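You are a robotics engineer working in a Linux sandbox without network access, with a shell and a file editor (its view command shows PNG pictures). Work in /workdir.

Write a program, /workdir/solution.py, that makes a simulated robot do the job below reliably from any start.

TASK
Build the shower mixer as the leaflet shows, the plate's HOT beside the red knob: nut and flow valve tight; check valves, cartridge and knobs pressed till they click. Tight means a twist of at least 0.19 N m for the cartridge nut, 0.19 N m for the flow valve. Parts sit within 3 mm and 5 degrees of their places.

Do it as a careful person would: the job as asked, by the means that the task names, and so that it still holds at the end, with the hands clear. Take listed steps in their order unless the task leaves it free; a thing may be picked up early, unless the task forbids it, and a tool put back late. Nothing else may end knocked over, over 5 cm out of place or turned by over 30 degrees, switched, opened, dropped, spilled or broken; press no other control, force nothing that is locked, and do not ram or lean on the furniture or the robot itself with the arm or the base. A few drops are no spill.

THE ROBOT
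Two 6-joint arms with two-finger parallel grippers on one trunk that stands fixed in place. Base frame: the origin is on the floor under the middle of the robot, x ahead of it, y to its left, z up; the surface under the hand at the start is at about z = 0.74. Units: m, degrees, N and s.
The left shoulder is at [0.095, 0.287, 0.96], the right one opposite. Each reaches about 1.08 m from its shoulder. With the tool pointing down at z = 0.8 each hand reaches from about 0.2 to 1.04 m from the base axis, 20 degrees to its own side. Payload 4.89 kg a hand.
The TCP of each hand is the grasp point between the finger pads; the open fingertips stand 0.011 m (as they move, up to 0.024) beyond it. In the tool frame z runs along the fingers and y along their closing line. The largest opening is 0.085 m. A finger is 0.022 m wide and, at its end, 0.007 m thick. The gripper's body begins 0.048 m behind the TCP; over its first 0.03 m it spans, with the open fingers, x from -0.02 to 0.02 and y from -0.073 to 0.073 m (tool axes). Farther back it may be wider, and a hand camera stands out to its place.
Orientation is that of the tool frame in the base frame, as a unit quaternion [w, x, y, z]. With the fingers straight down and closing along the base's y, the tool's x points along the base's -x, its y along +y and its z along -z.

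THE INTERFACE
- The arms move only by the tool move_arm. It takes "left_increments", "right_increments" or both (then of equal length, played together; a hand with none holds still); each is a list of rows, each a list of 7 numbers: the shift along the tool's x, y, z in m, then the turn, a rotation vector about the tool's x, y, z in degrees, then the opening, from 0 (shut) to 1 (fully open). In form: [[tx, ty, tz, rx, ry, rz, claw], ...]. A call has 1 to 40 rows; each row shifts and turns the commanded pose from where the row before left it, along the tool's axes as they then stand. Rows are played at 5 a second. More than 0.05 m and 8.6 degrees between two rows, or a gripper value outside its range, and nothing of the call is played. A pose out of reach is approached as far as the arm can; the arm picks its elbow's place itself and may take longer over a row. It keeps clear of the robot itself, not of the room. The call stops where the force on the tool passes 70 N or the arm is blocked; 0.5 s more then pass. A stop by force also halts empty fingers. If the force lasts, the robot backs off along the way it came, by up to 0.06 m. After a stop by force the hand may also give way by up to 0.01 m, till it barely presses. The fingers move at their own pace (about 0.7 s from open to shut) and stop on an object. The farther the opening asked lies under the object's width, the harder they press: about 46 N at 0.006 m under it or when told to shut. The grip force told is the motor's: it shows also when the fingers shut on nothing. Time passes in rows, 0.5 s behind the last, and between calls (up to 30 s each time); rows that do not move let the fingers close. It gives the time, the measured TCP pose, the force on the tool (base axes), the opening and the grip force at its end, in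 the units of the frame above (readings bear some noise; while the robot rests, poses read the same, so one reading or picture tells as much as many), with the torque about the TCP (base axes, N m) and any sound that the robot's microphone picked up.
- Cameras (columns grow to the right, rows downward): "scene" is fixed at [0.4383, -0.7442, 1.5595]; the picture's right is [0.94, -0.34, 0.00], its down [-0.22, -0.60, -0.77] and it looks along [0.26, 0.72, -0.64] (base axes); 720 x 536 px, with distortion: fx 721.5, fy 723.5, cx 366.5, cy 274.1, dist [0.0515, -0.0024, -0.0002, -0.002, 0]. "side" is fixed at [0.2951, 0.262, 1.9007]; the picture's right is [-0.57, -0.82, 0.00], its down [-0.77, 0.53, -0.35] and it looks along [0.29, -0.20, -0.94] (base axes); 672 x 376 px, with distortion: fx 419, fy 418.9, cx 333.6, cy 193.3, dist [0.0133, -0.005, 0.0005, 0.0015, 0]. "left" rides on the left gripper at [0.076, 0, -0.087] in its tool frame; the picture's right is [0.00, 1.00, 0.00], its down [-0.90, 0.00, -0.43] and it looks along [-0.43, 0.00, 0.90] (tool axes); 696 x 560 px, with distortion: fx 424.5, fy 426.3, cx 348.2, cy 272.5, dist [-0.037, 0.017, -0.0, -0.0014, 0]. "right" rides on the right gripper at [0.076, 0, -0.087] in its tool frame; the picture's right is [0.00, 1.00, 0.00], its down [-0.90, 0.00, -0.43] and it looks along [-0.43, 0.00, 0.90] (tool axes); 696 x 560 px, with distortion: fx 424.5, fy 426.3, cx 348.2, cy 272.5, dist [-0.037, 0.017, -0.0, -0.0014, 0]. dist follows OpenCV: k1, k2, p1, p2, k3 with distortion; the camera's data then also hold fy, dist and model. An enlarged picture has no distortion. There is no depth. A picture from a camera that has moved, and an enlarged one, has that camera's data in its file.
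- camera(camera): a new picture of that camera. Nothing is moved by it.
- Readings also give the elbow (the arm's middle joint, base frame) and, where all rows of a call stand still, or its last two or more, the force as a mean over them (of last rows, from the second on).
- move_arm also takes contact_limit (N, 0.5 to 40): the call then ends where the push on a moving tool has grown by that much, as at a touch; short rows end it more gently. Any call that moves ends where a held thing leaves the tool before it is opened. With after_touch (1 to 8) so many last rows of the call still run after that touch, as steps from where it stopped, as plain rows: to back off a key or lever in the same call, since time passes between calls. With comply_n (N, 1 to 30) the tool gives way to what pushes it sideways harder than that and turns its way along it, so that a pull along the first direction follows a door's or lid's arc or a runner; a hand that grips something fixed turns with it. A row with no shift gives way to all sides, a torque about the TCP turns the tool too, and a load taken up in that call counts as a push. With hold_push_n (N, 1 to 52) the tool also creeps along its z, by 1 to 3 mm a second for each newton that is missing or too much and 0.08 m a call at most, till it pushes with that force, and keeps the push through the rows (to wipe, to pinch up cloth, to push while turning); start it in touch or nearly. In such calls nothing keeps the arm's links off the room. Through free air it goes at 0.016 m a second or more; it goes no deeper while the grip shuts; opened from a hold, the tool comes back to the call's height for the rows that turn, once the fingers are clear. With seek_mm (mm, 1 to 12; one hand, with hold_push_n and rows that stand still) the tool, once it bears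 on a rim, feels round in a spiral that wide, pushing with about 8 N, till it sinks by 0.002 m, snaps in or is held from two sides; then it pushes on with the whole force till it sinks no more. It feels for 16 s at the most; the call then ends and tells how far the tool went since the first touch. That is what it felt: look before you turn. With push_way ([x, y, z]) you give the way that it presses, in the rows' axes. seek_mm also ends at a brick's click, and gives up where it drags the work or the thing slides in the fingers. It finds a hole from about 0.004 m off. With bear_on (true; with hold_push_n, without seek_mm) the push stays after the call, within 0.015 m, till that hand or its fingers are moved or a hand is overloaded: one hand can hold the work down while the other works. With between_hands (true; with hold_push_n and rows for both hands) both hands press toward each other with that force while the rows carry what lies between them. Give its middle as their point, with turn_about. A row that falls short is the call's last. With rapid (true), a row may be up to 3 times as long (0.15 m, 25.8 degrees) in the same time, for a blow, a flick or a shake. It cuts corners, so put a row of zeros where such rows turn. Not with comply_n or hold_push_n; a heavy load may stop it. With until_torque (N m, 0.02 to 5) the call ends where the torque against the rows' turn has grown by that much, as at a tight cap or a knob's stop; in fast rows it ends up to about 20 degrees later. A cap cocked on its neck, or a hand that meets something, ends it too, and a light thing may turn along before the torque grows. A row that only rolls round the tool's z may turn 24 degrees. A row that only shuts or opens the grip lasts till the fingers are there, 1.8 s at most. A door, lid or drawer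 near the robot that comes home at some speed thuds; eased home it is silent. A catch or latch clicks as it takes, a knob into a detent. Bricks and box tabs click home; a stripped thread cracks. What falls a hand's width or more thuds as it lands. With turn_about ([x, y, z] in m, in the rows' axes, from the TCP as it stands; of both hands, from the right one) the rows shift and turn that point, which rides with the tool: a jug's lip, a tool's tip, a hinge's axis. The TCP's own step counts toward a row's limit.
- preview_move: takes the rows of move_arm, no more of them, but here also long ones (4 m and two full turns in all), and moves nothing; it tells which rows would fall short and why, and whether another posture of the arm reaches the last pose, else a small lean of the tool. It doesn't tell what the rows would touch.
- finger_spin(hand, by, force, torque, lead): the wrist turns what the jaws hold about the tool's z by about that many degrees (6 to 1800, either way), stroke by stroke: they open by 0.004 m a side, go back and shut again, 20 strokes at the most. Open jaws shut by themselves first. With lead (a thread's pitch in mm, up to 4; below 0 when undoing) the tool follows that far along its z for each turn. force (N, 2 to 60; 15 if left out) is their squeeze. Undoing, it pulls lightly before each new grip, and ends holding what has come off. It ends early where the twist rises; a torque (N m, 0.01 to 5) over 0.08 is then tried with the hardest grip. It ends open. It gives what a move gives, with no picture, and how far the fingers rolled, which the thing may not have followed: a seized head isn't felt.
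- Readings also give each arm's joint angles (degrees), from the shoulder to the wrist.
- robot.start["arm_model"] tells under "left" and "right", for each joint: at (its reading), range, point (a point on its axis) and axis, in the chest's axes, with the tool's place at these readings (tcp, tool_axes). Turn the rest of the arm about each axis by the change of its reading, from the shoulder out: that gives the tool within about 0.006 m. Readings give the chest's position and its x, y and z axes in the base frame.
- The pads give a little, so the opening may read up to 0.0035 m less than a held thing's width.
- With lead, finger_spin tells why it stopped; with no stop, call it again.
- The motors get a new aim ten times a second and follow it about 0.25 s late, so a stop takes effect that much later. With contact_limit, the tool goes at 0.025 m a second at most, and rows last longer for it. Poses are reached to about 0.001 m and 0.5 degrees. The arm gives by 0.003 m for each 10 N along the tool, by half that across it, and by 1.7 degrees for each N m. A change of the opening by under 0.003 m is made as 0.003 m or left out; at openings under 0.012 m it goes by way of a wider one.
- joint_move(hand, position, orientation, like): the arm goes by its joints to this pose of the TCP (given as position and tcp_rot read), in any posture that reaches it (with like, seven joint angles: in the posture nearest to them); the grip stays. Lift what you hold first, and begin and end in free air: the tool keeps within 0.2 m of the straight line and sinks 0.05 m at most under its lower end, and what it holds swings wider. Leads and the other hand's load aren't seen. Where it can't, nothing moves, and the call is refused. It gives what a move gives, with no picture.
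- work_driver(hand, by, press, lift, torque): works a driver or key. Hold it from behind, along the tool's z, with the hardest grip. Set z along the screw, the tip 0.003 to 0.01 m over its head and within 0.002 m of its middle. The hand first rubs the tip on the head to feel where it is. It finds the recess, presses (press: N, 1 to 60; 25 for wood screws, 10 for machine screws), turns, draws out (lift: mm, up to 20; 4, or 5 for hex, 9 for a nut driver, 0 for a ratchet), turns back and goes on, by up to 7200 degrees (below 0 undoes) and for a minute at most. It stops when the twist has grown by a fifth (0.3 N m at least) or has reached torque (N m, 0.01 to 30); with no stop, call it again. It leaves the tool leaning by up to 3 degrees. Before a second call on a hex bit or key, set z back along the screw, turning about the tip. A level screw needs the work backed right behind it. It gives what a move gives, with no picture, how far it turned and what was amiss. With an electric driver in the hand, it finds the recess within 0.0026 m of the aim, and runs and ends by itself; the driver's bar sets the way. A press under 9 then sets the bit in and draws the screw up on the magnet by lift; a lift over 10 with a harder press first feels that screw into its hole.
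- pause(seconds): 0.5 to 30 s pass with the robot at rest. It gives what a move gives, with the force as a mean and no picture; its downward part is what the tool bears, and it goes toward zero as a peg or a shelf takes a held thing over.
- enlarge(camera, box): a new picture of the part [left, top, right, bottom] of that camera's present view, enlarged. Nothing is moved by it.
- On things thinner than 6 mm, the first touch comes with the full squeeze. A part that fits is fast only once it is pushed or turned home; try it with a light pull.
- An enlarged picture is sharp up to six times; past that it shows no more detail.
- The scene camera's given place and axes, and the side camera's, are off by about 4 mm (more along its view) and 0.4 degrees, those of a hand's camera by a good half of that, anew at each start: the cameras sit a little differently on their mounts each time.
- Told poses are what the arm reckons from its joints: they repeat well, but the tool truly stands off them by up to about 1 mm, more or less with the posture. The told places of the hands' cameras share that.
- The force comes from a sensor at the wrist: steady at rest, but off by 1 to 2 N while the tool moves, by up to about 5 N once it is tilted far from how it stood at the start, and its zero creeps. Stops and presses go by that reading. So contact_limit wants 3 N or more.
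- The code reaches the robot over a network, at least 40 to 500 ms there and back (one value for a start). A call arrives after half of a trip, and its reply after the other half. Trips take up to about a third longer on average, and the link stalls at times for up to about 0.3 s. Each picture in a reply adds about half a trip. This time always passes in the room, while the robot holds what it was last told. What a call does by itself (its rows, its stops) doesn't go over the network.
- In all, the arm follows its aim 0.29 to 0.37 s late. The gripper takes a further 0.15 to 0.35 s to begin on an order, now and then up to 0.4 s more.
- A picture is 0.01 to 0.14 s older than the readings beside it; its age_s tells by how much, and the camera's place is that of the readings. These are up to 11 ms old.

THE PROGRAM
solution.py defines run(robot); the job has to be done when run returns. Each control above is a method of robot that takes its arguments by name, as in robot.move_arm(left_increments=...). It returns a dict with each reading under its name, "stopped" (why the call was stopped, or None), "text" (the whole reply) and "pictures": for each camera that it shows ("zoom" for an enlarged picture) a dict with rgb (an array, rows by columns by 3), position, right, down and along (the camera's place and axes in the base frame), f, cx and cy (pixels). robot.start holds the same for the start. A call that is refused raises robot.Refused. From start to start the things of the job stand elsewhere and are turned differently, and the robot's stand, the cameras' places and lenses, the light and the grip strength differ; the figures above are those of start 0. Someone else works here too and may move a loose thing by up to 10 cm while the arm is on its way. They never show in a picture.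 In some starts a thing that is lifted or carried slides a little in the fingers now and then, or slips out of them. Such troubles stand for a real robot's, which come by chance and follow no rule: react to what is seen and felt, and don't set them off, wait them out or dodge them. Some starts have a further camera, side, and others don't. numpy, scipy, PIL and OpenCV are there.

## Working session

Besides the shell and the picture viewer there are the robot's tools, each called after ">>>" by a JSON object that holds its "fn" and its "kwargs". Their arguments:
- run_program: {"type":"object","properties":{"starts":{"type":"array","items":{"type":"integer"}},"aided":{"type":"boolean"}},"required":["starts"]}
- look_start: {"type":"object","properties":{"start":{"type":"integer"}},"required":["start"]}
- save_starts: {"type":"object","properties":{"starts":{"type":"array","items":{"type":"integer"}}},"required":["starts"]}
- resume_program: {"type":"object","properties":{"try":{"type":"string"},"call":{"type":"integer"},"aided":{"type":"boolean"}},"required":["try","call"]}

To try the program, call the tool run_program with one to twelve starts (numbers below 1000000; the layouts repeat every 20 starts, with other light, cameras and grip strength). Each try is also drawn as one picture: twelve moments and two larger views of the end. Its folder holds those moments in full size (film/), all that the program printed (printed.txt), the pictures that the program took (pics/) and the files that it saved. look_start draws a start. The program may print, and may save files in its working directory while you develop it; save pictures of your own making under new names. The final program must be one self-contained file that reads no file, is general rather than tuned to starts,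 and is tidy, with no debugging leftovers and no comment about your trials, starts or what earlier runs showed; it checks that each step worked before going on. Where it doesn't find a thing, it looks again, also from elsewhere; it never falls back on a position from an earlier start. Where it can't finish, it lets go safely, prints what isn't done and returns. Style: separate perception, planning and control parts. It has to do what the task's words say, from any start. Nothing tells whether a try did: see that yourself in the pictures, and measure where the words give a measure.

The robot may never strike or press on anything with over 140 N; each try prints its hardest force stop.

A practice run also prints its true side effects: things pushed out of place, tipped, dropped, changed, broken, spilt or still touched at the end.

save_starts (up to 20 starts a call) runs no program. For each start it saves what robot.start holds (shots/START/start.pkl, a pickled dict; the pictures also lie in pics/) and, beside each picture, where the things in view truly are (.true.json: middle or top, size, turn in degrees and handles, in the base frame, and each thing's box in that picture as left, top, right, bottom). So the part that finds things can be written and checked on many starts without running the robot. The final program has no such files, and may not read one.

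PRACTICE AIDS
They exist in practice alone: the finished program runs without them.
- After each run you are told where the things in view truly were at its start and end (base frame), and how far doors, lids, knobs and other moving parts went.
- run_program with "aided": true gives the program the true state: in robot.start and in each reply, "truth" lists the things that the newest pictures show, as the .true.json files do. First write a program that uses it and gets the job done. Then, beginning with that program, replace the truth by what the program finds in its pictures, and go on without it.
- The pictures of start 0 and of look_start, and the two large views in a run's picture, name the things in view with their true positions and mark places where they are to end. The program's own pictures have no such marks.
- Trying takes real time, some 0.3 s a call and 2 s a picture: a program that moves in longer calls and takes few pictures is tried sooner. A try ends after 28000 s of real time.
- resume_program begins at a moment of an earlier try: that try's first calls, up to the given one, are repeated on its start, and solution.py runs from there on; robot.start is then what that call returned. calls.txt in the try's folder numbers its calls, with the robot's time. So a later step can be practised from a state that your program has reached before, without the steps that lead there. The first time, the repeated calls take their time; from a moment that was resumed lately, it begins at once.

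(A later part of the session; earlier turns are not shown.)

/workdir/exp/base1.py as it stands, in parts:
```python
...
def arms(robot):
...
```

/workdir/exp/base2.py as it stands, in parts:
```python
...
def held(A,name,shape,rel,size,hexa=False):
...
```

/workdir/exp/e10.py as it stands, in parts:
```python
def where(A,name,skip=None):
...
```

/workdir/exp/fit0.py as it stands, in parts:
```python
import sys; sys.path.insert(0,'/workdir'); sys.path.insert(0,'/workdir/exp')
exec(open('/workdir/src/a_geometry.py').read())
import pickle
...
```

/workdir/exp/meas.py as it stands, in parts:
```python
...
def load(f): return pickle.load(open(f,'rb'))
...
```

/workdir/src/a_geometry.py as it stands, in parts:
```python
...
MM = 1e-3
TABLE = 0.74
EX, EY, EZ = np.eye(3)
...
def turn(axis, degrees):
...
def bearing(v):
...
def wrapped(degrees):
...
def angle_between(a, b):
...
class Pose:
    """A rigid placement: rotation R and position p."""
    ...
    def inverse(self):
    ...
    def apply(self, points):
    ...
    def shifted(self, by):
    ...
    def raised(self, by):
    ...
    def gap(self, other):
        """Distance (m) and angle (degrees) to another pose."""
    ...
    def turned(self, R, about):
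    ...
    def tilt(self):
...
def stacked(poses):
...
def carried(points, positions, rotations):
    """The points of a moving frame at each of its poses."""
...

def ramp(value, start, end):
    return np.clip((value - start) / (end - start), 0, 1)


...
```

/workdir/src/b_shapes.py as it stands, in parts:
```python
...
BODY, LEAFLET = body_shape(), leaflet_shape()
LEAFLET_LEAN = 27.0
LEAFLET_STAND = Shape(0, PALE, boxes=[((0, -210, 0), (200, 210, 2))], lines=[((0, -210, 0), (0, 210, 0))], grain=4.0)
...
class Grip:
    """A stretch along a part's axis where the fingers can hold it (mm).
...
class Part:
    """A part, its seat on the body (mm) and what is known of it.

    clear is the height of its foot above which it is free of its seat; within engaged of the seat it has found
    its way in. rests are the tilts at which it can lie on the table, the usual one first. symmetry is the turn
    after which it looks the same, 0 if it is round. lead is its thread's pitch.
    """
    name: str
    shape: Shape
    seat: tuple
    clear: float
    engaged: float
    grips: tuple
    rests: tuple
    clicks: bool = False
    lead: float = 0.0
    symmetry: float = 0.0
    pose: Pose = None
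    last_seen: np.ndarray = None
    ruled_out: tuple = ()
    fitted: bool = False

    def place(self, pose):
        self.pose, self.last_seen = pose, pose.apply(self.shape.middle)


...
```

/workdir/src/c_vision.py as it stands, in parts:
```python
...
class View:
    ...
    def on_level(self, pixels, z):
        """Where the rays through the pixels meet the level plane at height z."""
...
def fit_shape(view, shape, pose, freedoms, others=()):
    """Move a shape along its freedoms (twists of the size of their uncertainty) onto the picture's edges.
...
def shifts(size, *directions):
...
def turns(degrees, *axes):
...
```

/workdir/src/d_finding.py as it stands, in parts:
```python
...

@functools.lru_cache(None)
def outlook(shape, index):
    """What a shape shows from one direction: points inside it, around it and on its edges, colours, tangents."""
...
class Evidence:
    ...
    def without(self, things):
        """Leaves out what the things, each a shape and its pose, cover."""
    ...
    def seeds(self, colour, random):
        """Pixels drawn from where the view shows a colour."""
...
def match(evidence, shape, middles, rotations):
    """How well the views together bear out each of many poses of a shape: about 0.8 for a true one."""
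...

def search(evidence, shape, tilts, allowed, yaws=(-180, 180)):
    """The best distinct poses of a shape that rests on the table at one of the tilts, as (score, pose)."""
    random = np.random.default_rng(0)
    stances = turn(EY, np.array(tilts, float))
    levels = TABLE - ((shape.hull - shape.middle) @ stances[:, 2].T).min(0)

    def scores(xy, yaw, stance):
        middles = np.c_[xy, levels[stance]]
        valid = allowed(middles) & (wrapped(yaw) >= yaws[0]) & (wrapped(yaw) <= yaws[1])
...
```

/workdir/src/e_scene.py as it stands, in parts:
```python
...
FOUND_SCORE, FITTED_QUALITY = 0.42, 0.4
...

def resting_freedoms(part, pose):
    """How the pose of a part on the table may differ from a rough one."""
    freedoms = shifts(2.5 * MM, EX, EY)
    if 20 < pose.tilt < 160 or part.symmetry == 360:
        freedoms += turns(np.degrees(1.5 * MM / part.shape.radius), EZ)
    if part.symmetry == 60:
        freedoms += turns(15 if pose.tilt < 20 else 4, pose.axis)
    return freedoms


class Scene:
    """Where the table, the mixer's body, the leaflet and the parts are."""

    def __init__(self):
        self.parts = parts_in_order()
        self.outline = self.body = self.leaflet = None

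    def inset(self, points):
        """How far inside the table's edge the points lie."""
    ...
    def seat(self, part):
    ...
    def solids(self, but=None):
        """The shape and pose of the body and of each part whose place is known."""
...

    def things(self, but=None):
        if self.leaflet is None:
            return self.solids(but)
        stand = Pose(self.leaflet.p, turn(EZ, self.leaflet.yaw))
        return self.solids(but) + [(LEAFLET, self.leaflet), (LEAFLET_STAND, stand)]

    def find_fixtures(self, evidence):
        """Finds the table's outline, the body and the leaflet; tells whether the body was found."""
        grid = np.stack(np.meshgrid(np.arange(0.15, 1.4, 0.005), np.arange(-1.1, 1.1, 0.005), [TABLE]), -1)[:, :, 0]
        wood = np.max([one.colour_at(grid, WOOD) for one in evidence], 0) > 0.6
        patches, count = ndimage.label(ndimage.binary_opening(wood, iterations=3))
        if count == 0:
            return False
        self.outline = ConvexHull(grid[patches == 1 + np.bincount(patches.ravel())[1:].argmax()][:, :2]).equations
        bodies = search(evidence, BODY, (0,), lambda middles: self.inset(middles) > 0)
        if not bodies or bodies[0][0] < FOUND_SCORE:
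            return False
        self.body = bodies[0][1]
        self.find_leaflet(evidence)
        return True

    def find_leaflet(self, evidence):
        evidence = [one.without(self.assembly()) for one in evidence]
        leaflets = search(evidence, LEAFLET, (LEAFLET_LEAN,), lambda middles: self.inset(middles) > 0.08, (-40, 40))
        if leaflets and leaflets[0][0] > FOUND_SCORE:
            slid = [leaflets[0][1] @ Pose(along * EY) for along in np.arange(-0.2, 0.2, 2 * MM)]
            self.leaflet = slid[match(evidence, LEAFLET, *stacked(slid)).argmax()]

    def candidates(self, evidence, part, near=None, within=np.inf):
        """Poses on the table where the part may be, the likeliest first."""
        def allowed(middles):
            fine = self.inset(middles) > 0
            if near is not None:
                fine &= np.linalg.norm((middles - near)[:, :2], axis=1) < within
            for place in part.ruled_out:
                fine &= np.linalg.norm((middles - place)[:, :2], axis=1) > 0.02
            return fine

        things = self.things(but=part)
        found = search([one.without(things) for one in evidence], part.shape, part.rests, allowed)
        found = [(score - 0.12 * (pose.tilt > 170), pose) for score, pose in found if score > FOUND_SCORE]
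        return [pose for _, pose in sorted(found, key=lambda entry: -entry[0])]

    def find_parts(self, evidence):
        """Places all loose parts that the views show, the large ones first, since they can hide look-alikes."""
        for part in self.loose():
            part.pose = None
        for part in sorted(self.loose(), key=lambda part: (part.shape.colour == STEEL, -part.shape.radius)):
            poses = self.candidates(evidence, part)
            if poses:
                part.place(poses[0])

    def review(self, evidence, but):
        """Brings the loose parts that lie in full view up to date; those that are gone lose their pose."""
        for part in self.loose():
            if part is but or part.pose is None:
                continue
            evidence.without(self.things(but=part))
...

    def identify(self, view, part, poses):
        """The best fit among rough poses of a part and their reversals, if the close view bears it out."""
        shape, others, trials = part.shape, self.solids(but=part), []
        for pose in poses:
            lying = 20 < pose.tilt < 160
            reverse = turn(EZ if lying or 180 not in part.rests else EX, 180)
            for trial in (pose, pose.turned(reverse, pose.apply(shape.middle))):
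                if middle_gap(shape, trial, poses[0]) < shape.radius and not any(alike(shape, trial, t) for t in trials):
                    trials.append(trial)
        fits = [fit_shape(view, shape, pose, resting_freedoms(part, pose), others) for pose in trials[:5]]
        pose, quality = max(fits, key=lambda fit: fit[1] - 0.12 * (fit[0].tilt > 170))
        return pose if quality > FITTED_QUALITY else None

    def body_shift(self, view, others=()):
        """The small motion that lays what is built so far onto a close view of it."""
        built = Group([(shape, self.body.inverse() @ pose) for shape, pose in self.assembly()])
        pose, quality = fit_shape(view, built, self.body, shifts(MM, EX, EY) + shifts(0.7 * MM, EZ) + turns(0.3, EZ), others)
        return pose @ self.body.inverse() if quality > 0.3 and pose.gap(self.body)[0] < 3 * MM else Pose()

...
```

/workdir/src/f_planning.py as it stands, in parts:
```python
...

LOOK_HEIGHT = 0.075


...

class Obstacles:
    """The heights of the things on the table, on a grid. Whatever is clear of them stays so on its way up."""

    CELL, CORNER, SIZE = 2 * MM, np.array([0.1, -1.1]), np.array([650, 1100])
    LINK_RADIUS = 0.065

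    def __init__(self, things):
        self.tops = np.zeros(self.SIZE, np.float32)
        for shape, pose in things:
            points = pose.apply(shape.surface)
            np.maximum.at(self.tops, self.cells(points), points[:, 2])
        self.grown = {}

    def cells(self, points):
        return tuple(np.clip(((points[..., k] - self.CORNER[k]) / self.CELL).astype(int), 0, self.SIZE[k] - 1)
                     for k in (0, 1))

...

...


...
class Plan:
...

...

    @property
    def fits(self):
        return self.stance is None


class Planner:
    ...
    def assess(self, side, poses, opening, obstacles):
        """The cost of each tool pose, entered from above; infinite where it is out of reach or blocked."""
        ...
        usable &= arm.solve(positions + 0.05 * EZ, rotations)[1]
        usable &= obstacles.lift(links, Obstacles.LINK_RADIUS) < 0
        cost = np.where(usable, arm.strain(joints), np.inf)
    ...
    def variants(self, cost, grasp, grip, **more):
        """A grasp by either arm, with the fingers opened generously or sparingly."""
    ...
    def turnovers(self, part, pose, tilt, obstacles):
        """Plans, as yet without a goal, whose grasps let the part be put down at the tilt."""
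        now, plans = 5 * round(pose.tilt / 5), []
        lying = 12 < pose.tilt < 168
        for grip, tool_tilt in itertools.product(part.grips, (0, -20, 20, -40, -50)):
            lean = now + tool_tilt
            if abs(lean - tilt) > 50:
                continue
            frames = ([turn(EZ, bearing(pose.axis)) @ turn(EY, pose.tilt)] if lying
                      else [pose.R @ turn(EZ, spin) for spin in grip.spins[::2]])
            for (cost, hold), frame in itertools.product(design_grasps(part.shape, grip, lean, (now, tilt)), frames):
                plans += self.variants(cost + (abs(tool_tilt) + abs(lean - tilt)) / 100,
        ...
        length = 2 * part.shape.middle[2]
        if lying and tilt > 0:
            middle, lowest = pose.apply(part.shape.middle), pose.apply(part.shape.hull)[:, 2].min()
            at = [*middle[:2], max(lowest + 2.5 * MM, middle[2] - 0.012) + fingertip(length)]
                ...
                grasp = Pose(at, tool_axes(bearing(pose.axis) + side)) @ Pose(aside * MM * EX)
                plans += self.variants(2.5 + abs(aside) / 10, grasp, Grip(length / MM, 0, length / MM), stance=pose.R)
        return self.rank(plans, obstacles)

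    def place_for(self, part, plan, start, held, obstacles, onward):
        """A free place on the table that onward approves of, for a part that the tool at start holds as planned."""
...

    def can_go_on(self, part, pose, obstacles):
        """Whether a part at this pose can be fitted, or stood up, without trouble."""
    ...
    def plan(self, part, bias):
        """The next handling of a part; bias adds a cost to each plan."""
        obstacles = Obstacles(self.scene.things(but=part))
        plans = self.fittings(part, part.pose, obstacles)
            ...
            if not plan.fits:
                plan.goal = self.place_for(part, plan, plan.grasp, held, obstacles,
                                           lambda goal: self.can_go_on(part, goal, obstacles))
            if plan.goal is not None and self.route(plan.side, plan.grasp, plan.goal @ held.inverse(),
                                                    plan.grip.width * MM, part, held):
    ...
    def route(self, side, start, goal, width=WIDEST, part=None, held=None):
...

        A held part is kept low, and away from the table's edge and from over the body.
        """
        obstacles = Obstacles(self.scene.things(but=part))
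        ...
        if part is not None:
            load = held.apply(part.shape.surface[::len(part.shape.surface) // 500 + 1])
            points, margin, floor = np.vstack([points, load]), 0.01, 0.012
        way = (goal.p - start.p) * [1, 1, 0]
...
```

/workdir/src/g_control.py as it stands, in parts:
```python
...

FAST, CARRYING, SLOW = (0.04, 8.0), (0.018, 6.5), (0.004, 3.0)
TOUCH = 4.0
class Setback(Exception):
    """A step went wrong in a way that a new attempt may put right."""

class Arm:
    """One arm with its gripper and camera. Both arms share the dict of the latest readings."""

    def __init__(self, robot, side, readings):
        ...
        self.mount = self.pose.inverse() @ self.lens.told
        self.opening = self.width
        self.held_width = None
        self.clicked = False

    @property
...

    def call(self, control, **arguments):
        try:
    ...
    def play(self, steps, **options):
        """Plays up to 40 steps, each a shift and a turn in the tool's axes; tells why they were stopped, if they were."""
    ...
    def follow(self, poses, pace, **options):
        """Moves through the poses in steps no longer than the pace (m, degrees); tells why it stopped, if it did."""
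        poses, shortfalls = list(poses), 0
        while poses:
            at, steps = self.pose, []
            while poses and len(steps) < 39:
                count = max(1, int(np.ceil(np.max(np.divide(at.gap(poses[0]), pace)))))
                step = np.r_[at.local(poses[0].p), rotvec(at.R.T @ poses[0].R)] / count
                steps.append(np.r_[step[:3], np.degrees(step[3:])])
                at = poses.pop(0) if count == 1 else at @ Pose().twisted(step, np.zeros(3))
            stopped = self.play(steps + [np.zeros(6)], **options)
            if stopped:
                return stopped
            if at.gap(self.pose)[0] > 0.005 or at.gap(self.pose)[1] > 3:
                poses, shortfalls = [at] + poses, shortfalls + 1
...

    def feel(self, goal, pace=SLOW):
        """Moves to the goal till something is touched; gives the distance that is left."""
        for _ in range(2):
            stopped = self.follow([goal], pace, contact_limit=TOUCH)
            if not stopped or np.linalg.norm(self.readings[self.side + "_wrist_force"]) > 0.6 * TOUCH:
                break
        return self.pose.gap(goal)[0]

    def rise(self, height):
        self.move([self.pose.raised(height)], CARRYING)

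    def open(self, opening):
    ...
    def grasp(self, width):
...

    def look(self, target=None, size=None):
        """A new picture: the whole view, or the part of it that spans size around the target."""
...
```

```bash
cd /workdir && cp -r src old/src_016 && cat exp/p1.py && python3 - <<'E'
p='src/d_finding.py'; s=open(p).read()
a=s.index('def search(evidence'); 
s=s[:a]+'''def search(evidence, shape, tilt, allowed, relief=None):
    """The best distinct poses, as (score, pose), of a shape that rests on the table at the tilt.

    Given a relief, the shape lies on that or leans against it instead, at about the tilt.
    """
    random = np.random.default_rng(0)
    level = TABLE - ((shape.hull - shape.middle) @ turn(EY, tilt)[2]).min()
    leeway = 0.0 if relief is None else 1.0

    def scores(middles, rotations):
        if relief is not None:
            middles[:, 2] = np.clip(middles[:, 2], *relief.bears(shape, middles, rotations))
        return np.where(allowed(middles, rotations), match(evidence, shape, middles, rotations), -1)

    pixels = [one.seeds(shape.colour, random) for one in evidence]
    middles = np.vstack([one.view.on_level(at, level + random.uniform(0, 0.1 * leeway, (len(at), 1)))
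                         for one, at in zip(evidence, pixels)])
    if len(middles) == 0:
        return []
    middles[:, :2] += random.normal(0, 0.3 * shape.radius, (len(middles), 2))
    yaws, spins = random.uniform(0, 360, (2, len(middles)))
    rotations = turn(EZ, yaws) @ turn(EY, tilt) @ turn(EZ, leeway * spins)
    valid = allowed(middles, rotations)
    if relief is not None:
        low, high = relief.bears(shape, middles, rotations)
        valid &= (high > level + 3 * MM) & (middles[:, 2] > low - 5 * MM) & (middles[:, 2] < high + 5 * MM)
    chosen = random.permutation(np.flatnonzero(valid))
    chosen = chosen[turns_taken(np.round(middles[chosen, :2] / shape.radius)) < 120][:3000]
    if len(chosen) == 0:
        return []
    score = scores(middles[chosen], rotations[chosen])
    chosen, score = chosen[np.argsort(-score)], np.sort(score)[::-1]
    niches = np.c_[np.round(middles[chosen, :2] / (2 * shape.radius)), yaws[chosen] // 120]
    chosen = chosen[np.argsort(0.05 * turns_taken(niches) - score)[:48]]
    for step in np.geomspace(0.25 * shape.radius, 0.5 * MM, 13):
        middles, rotations = np.repeat(middles[chosen], 12, 0), np.repeat(rotations[chosen], 12, 0)
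        trial = np.arange(len(middles))[:, None] % 12
        shift, twist = random.normal(0, step, (2, len(middles), 3)) * (trial > 1)
        middles = middles + shift * [1, 1, leeway]
        twist = 1.5 * twist / shape.radius * [leeway, leeway, 1] + np.pi * EZ * (trial == 1)
        rotations = Rotation.from_rotvec(twist).as_matrix() @ rotations
        score = scores(middles, rotations)
        chosen = np.arange(0, len(middles), 12) + score.reshape(-1, 12).argmax(1)
        chosen = chosen[np.argsort(-score[chosen])][:max(12, int(0.88 * len(chosen)))]
    found = []
    for k in chosen:
        pose = Pose(middles[k], rotations[k]) @ Pose(-shape.middle)
        if not any(alike(shape, pose, other) for _, other in found):
            found.append((score[k], pose))
    return found


def turns_taken(rows):
    """For each row, how many equal rows come before it."""
    counters = collections.defaultdict(itertools.count)
    return np.array([next(counters[row.tobytes()]) for row in rows + 0.0])


def middle_gap(shape, a, b):
    return np.linalg.norm(a.apply(shape.middle) - b.apply(shape.middle))


def alike(shape, a, b):
    return middle_gap(shape, a, b) < 0.4 * shape.radius and angle_between(a.axis, b.axis) < 25


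def by_place(shape, poses):
    """The poses in groups that each lie at one place, in their order."""
    groups = []
    for pose in poses:
        group = next((group for group in groups if middle_gap(shape, group[0], pose) < shape.radius), None)
        if group is None:
            groups.append([pose])
        else:
            group.append(pose)
    return groups
'''
s=s.replace('turns_taken','repeats')
open(p,'w').write(s)

# Relief moves to the scene
p='src/f_planning.py'; s=open(p).read()
a=s.index('class Obstacles:'); b=s.index('@functools.lru_cache(None)\ndef design_grasps')
s=s[:a]+s[b:]
s=s.replace('Obstacles.LINK_RADIUS','LINK_RADIUS').replace('Obstacles(','Relief(').replace('LOOK_HEIGHT = 0.075\n','LOOK_HEIGHT, LINK_RADIUS = 0.075, 0.065\n')
open(p,'w').write(s)

p='src/e_scene.py'; s=open(p).read()
a=s.index('def resting_freedoms'); b=s.index('class Scene:')
s=s[:a]+'''def rests_on_table(part, pose):
    lowest = pose.apply(part.shape.hull)[:, 2].min()
    return abs(lowest - TABLE) < 0.2 * MM and min(abs(pose.tilt - tilt) for tilt in part.rests) < 0.2


def loose_freedoms(part, pose):
    """How the pose of a loose part may differ from a rough one."""
    freedoms, degrees = shifts(2.5 * MM, EX, EY), np.degrees(1.5 * MM / part.shape.radius)
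    if 20 < pose.tilt < 160 or part.symmetry == 360:
        freedoms += turns(degrees, EZ)
    if part.symmetry == 60:
        freedoms += turns(4 if pose.tilt > 20 and rests_on_table(part, pose) else 15, pose.axis)
    if not rests_on_table(part, pose):
        freedoms += shifts(2 * MM, EZ) + turns(max(degrees, 2), EX, EY)
    return freedoms


def end_for_end(part, pose):
    """The pose in which the part fills about the same room, the other way round."""
    if part.symmetry == 360:
        axis = pose.axis
    elif rests_on_table(part, pose) and (20 < pose.tilt < 160 or 180 not in part.rests):
        axis = EZ
    else:
        axis = pose.R[:, 0]
    return pose.turned(turn(axis, 180), pose.apply(part.shape.middle))


class Relief:
    """The heights of the things on the table, on a grid. Whatever is clear of them stays so on its way up."""

    CELL, CORNER, SIZE = 2 * MM, np.array([0.1, -1.1]), np.array([650, 1100])

    def __init__(self, things):
        self.tops = np.zeros(self.SIZE, np.float32)
        for shape, pose in things:
            points = pose.apply(shape.surface)
            np.maximum.at(self.tops, self.cells(points), points[:, 2])
        self.grown = {}

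    def cells(self, points):
        return tuple(np.clip(((points[..., k] - self.CORNER[k]) / self.CELL).astype(int), 0, self.SIZE[k] - 1)
                     for k in (0, 1))

    def lift(self, points, margin, floor=0.0):
        """How far each set of points has to rise to clear the things by the margin, and the table by the floor."""
        if margin not in self.grown:
            size = 2 * int(round(abs(margin) / self.CELL)) + 1
            kernel = cv2.getStructuringElement(cv2.MORPH_ELLIPSE if size < 30 else cv2.MORPH_RECT, (size, size))
            self.grown[margin] = (cv2.dilate if margin > 0 else cv2.erode)(self.tops, kernel) + margin
        return (np.maximum(self.grown[margin][self.cells(points)], TABLE + floor) - points[..., 2]).max(-1)

    def bears(self, shape, middles, rotations):
        """The least and the greatest height at which the things can bear a shape's middle, for each of its poses."""
        return [middles[:, 2] + self.lift(carried(points - shape.middle, middles, rotations), margin)
                for points, margin in ((thinned(shape.hull, 60), -2 * MM), (thinned(shape.surface, 200), 2 * MM))]

    def room(self, points):
        """Level distance from each point to the nearest thing."""
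        return self.CELL * cv2.distanceTransform((self.tops == 0).astype(np.uint8), cv2.DIST_L2, 5)[self.cells(points)]


'''+s[b:]
s=s.replace("search(evidence, BODY, (0,), lambda middles: self.inset(middles) > 0)","search(evidence, BODY, 0, lambda middles, _: self.inset(middles) > 0)")
s=s.replace("""        leaflets = search(evidence, LEAFLET, (LEAFLET_LEAN,), lambda middles: self.inset(middles) > 0.08, (-40, 40))
""","""        leaflets = search(evidence, LEAFLET, LEAFLET_LEAN,
                          lambda middles, rotations: (self.inset(middles) > 0.08) & (rotations[:, 1, 1] > 0.75))
""")
a=s.index('    def candidates('); b=s.index('    def find_parts(')
s=s[:a]+'''    def candidates(self, evidence, part, near=None, within=np.inf):
        """Poses in which the part may rest on the table, the likeliest first."""
        def allowed(middles, _):
            fine = self.inset(middles) > 0
            return fine if near is None else fine & (np.linalg.norm((middles - near)[:, :2], axis=1) < within)

        evidence = [one.without(self.things(but=part)) for one in evidence]
        return likeliest(entry for tilt in part.rests for entry in search(evidence, part.shape, tilt, allowed))

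    def perches(self, evidence, part, near, within):
        """Poses in which the part may lie on other things or lean against them, the likeliest first."""
        twins = [pose.apply(shape.middle) for shape, pose in self.solids(but=part) if shape is part.shape]

        def allowed(middles, _):
            apart = [np.linalg.norm(middles - twin, axis=1) > part.shape.radius for twin in twins]
            return np.all([np.linalg.norm((middles - near)[:, :2], axis=1) < within, *apart], 0)

        relief = Relief(self.things(but=part))
        evidence = [one.without(self.paperwork()) for one in evidence]
        tilts = range(0, 181 if len(part.rests) > 1 else 61, 30 if len(part.rests) > 1 else 12)
        return likeliest(entry for tilt in tilts for entry in search(evidence, part.shape, tilt, allowed, relief))

    def on_its_way_in(self, evidence, part):
        """The likeliest of the poses in which the part has fallen straight into its seat."""
        poses = [self.seat(part).raised(height * MM) for height in range(part.engaged)]
        return poses[match([one.without(()) for one in evidence], part.shape,
                           *stacked([pose @ Pose(part.shape.middle) for pose in poses])).argmax()]

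'''+s[b:]
s=s.replace('''    def things(self, but=None):
        if self.leaflet is None:
            return self.solids(but)
        stand = Pose(self.leaflet.p, turn(EZ, self.leaflet.yaw))
        return self.solids(but) + [(LEAFLET, self.leaflet), (LEAFLET_STAND, stand)]
''','''    def paperwork(self):
        if self.leaflet is None:
            return []
        return [(LEAFLET, self.leaflet), (LEAFLET_STAND, Pose(self.leaflet.p, turn(EZ, self.leaflet.yaw)))]

    def things(self, but=None):
        return self.solids(but) + self.paperwork()
''')
a=s.index('    def identify('); b=s.index('    def body_shift(')
s=s[:a]+'''    def identify(self, view, part, poses):
        """The best fit among rough poses of a part at one place and their reversals, if the close view bears it out."""
        others, fits = self.solids(but=part), []
        for rough in poses[:5]:
            for doubt, trial in ((0.0, rough), (0.02, end_for_end(part, rough))):
                pose, quality = fit_shape(view, part.shape, trial, loose_freedoms(part, trial), others)
                fits.append((quality - doubt, pose))
        return next(iter(likeliest(fits, FITTED_QUALITY)), None)

'''+s[b:]
s=s.replace('resting_freedoms','loose_freedoms')
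s=s.replace('''def rests_on_table(''','''def likeliest(scored, least=FOUND_SCORE):
    """The poses that score enough, the best first; parts seldom stand on their heads."""
    scored = [(score - 0.12 * (pose.tilt > 170), pose) for score, pose in scored if score > least]
    return [pose for _, pose in sorted(scored, key=lambda entry: -entry[0])]


def rests_on_table(''')
open(p,'w').write(s)

p='src/a_geometry.py'; s=open(p).read()
s=s.replace('''def ramp(''','''def thinned(points, count):
    return points[np.random.default_rng(0).permutation(len(points))[:count]]


def ramp(''')
open(p,'w').write(s)
E
```

```text
from lib import *
from truth import *
import os
def old_views(s):
    V=[]; cams=[Camera(),Camera()]
    for k in range(6):
        pic=load(survey_dir(s)+f'/sv{k}.pkl'); T=Pose(*pic['tool'])
        V.append(View(pic,cams[k>1],[(T,lo,hi) for lo,hi in np.vstack([finger_boxes(pic['width']),PALM_BOXES[:1]])]))
    learn_table_tint(cams[0],V[:2]); learn_table_tint(cams[1],V[2:]); return V
def kin(s):
    st=load(f'/workdir/shots/{s}/start.pkl'); chest=Pose(st['chest position'],np.array(st['chest axes']).T)
    return {h:Kinematics(st['arm_model'][h],chest) for h in('left','right')},st
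def scene_of(s):
    f=f'/workdir/tmp/scene{s}.pkl'; sc=Scene()
    if not os.path.exists(f):
        E=[Evidence(v) for v in old_views(s)]; sc.find_fixtures(E); sc.find_parts(E)
        pickle.dump((sc.outline,[(p.p,p.R) if p else None for p in [sc.body,sc.leaflet]+[q.pose for q in sc.parts]]),open(f,'wb'))
    sc.outline,P=load(f); P=[Pose(*p) if p else None for p in P]; sc.body,sc.leaflet=P[:2]
    if abs(wrapped(sc.body.yaw))>90: sc.body=sc.body@Pose(R=turn(EZ,180))
    for q,p in zip(sc.parts,P[2:]):
        if p: q.place(p)
    return sc
if __name__=='__main__':
  for s in map(int,sys.argv[1:]):
    t=time.time(); sc=scene_of(s); T=truth(s); l=sc.body.inverse()@sc.leaflet
    out=f'{s} leaf {l.p[:2]*1e3} {wrapped(l.yaw):.0f}'
    for q in sc.parts:
        if q.pose is None: out+=' MISSING '+q.name; continue
        tt=min(T,key=lambda t:np.linalg.norm(q.last_seen[:2]-t['centre'][:2])); e=np.linalg.norm(q.last_seen[:2]-tt['centre'][:2])
        if e>.01 or abs(tt['tilt']-q.pose.tilt)>20 or tt['name'].split()[-1]!=q.name.split()[-1]: out+=f" [{q.name}->{tt['name']} {e*1e3:.0f} tilt {q.pose.tilt:.0f}]"
    print(out,'t=%.0f'%(time.time()-t),flush=True)
```

```bash
cd /workdir && python3 - <<'E'
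p='src/f_planning.py'; s=open(p).read()
s=s.replace('''        now, plans = 5 * round(pose.tilt / 5), []
        lying = 12 < pose.tilt < 168
''','''        lying, plans = 28 < pose.tilt < 152, []
        now = 5 * round(pose.tilt / 5) if lying else 180 * round(pose.tilt / 180)
''')
s=s.replace('''        if lying and tilt > 0:
''','''        if tilt > 0 and abs(pose.tilt - tilt) < 15:
''')
s=s.replace('''                plans += self.variants(2.5 + abs(aside) / 10, grasp, Grip(length / MM, 0, length / MM), stance=pose.R)
''','''                plans += self.variants(2.5 + abs(aside) / 10, grasp, Grip(length / MM, 0, length / MM),
                                       stance=turn(EY, tilt) @ level.T @ pose.R)
''')
s=s.replace('''            frames = ([turn(EZ, bearing(pose.axis)) @ turn(EY, pose.tilt)] if lying
                      else [pose.R @ turn(EZ, spin) for spin in grip.spins[::2]])
''','''            frames = [level] if lying else [pose.R @ turn(EZ, spin) for spin in grip.spins[::2]]
''')
s=s.replace('''        for grip, tool_tilt in itertools.product(part.grips, (0, -20, 20, -40, -50)):
''','''        level = turn(EZ, bearing(pose.axis)) @ turn(EY, pose.tilt)
        for grip, tool_tilt in itertools.product(part.grips, (0, -20, 20, -40, -50)):
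''')
a=s.index('    def place_for('); b=s.index('    def can_go_on(')
s=s[:a]+'''    def free_spots(self, part, side, start, obstacles):
        """Places on the table with room for a part that a hand holds at the point start, the handiest first."""
        xs, ys = np.meshgrid(np.arange(0.35, 1.0, 0.03), np.arange(-0.7, 0.7, 0.03))
        spots = np.c_[xs.ravel(), ys.ravel(), np.full(xs.size, TABLE)]
        room, inset = obstacles.room(spots) - part.shape.radius, self.scene.inset(spots) - part.shape.radius
        seat = self.scene.seat(part).p

        def distance(point):
            return np.linalg.norm((spots - point)[:, :2], axis=1)

        nearest = min(self.arms, key=lambda name: np.linalg.norm(self.arms[name].base - seat))
        cost = distance(start) + 0.7 * distance(seat) + 0.3 * ramp(room, 0.11, 0.04) + 0.4 * ramp(inset, 0.16, 0.05)
        for name in {side, nearest}:
            cost += 0.6 * ramp(np.abs(distance(self.arms[name].base) - 0.6), 0.12, 0.3)
        cost[(room < 0.02) | (inset < 0.04)] = np.inf
        for _ in range(16):
            if cost.min() < np.inf:
                spot = spots[cost.argmin()]
                cost[distance(spot) < 0.05] = np.inf
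                yield spot

    def place_for(self, part, plan, held, obstacles):
        """Where to put down a part that is held as planned, such that its next handling goes well."""
        for spot in self.free_spots(part, plan.side, plan.grasp.p, obstacles):
            goals = [Pose(spot, turn(EZ, yaw) @ plan.stance) @ Pose(-part.shape.middle) for yaw in range(0, 360, 20)]
            goals = [goal.raised(TABLE - goal.apply(part.shape.hull)[:, 2].min()) for goal in goals]
            tools = [goal @ held.inverse() for goal in goals]
            costs = self.assess(plan.side, tools, plan.opening, obstacles)
            costs += [abs(wrapped(tool.yaw - plan.grasp.yaw)) / 400 for tool in tools]
            for k in np.argsort(costs)[:9]:
                if costs[k] < 2.5 and self.can_go_on(part, goals[k], obstacles):
                    return goals[k]
        return None

'''+s[b:]
s=s.replace('''                plan.goal = self.place_for(part, plan, plan.grasp, held, obstacles,
                                           lambda goal: self.can_go_on(part, goal, obstacles))
''','''                plan.goal = self.place_for(part, plan, held, obstacles)
''')
s=s.replace('''        A held part is kept low, and away from the table's edge and from over the body.
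''','''        A held part is kept low, with room for its far ends to sag, and away from the table's edge and the body.
''')
s=s.replace('''            load = held.apply(part.shape.surface[::len(part.shape.surface) // 500 + 1])
''','''            load = held.apply(np.vstack([thinned(part.shape.surface, 500), thinned(part.shape.hull, 100)]))
            load[:, 2] += 0.25 * np.maximum(np.linalg.norm(load[:, :2], axis=1) - 0.04, 0)
''')
open(p,'w').write(s)

p='src/b_shapes.py'; s=open(p).read()
s=s.replace("    ruled_out: tuple = ()\n","").replace("    engaged: float\n","    engaged: int\n")
open(p,'w').write(s)

p='src/g_control.py'; s=open(p).read()
s=s.replace('''class Arm:
''','''class Failure(Exception):
    """The job cannot be finished."""


class Arm:
''')
s=s.replace('''        self.opening = self.width
        self.held_width = None
''','''        self.opening = self.width
        self.aim = self.pose
        self.held_width = None
''')
s=s.replace('''    def call(self''','''    @property
    def force(self):
        return np.array(self.readings[self.side + "_wrist_force"], float)

    def call(self''')
s=s.replace('''            self.held_width = None
            raise Setback("it slipped out of the fingers")
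''','''            self.held_width = self.width if self.width > 4 * MM else None
            raise Setback("it slipped in the fingers" if self.held_width else "it slipped out of the fingers")
''')
s=s.replace('''        """Moves through the poses in steps no longer than the pace (m, degrees); tells why it stopped, if it did."""
        poses, shortfalls = list(poses), 0
        while poses:
            at, steps = self.pose, []
''','''        """Moves through the poses in steps no longer than the pace (m, degrees); tells why it stopped, if it did.

        The arm comes to rest with some scatter about its aim, so only a share of a small miss is made up for.
        """
        poses, shortfalls = list(poses), 0
        while poses:
            at, steps, miss = self.pose, [], self.pose.p - self.aim.p
            if np.linalg.norm(miss) < 1.5 * MM:
                at = at.shifted(-0.65 * miss)
''')
s=s.replace('''            stopped = self.play(steps + [np.zeros(6)], **options)
            if stopped:
''','''            stopped = self.play(steps + [np.zeros(6)], **options)
            self.aim = self.pose if stopped else at
            if stopped:
''')
a=s.index('    def feel('); b=s.index('    def rise(')
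s=s[:a]+'''    def feel(self, goal, pace=SLOW):
        """Moves to the goal till something is touched; gives the distance that is left."""
        before = self.force
        for _ in range(2):
            stopped = self.follow([goal], pace, contact_limit=TOUCH)
            if not stopped or np.linalg.norm(self.force - before) > 0.6 * TOUCH:
                break
        return self.pose.gap(goal)[0]

'''+s[b:]
s=s.replace('''    def look(self''','''    def spin(self, degrees, lead, torque):
        """Turns a threaded part stroke by stroke; tells whether the twist rose to the torque."""
        reply = self.call("finger_spin", hand=self.side, by=degrees, force=20, torque=torque,
                          lead=float(np.copysign(lead, degrees)))
        self.opening = self.width
        return "twist" in (reply["stopped"] or "")

    def look(self''')
s=s.replace('''FAST, CARRYING, SLOW = (0.04, 8.0), (0.018, 6.5), (0.004, 3.0)''','''FAST, CARRYING, SLOW, CREEPING = (0.04, 8.0), (0.018, 6.5), (0.004, 3.0), (0.002, 3.0)''')
open(p,'w').write(s)
E
grep -n "twist at the wrist" -r runs/0*/log.txt runs/0*/printed.txt 2>/dev/null | sed 's/.*\(the twist[^[]*\).*/\1/' | sort | uniq -c | head; grep -rhn "finger_spin\|rolled" runs/00*/printed.txt runs/01[01]*/printed.txt 2>/dev/null | cut -c1-260 | head -20
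```

```text
      1 the twist at the wrist rose to the torque asked for
     40 the twist at the wrist rose to the torque asked for 
      3 the twist at the wrist rose to the torque asked for']
27:finger_spin left t=275.6 real=41.2 p=[688.8 170.4 825.7] F=[0.0, -0.1, -0.5] T=[0.02, 0.01, -0.01] w=66.6 g=0.1 stop=None ['fingers rolled: 360.0', 'strokes: 4']
50:fingers rolled: 360.0
53:finger_spin left t=309.7 real=42.2 p=[688.7 170.4 824.4] F=[0.2, -0.1, 0.9] T=[0.02, 0.03, 0.0] w=66.3 g=0.0 stop=None ['fingers rolled: 360.0', 'strokes: 4']
56:finger_spin left t=341.9 real=43.2 p=[688.9 170.2 823.9] F=[0.4, 0.3, 0.1] T=[-0.03, 0.06, 0.01] w=66.0 g=0.0 stop=the twist at the wrist rose to the torque asked for ['fingers rolled: 294.0', 'strokes: 4', 'stopped: the twist at the wrist rose to the torqu
80:fingers rolled: 294.0
28:finger_spin left t=384.2 real=95.8 p=[688.  169.9 826.5] F=[-0.2, 0.2, 0.4] T=[-0.01, -0.02, 0.0] w=66.6 g=0.0 stop=None ['fingers rolled: 1070.0', 'strokes: 7']
87:finger_spin right t=472.1 real=2.7 p=[702.5  75.3 832.7] F=[0.6, 0.1, 0.9] T=[-0.04, 0.13, 0.0] w=0.0 g=35.7 stop=the jaws are shut, and hold nothing ['fingers rolled: 0.0', 'strokes: 0', 'stopped: the jaws are shut, and hold nothing']
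1:finger_spin left t=413.1 real=35.4 p=[688.9 170.5 825.9] F=[-0.3, 0.0, 0.3] T=[0.0, -0.03, 0.01] w=66.0 g=0.1 stop=the twist at the wrist rose to the torque asked for ['fingers rolled: 128.0', 'strokes: 3', 'stopped: the twist at the wrist rose to the torque
59:finger_spin right t=524.8 real=31.4 p=[702.   74.3 838.9] F=[0.5, 0.7, 0.3] T=[-0.1, 0.08, 0.0] w=52.0 g=0.1 stop=None ['fingers rolled: 360.0', 'strokes: 4']
62:finger_spin right t=557.5 real=32.9 p=[702.   74.5 838. ] F=[1.0, 0.3, 0.9] T=[-0.04, 0.14, 0.0] w=52.0 g=0.1 stop=None ['fingers rolled: 360.0', 'strokes: 4']
65:finger_spin right t=598.4 real=40.6 p=[702.   74.1 837. ] F=[0.7, -0.3, 1.0] T=[0.03, 0.1, -0.01] w=52.0 g=0.1 stop=the twist at the wrist rose to the torque asked for ['fingers rolled: 311.0', 'strokes: 5', 'stopped: the twist at the wrist rose to the torq
```

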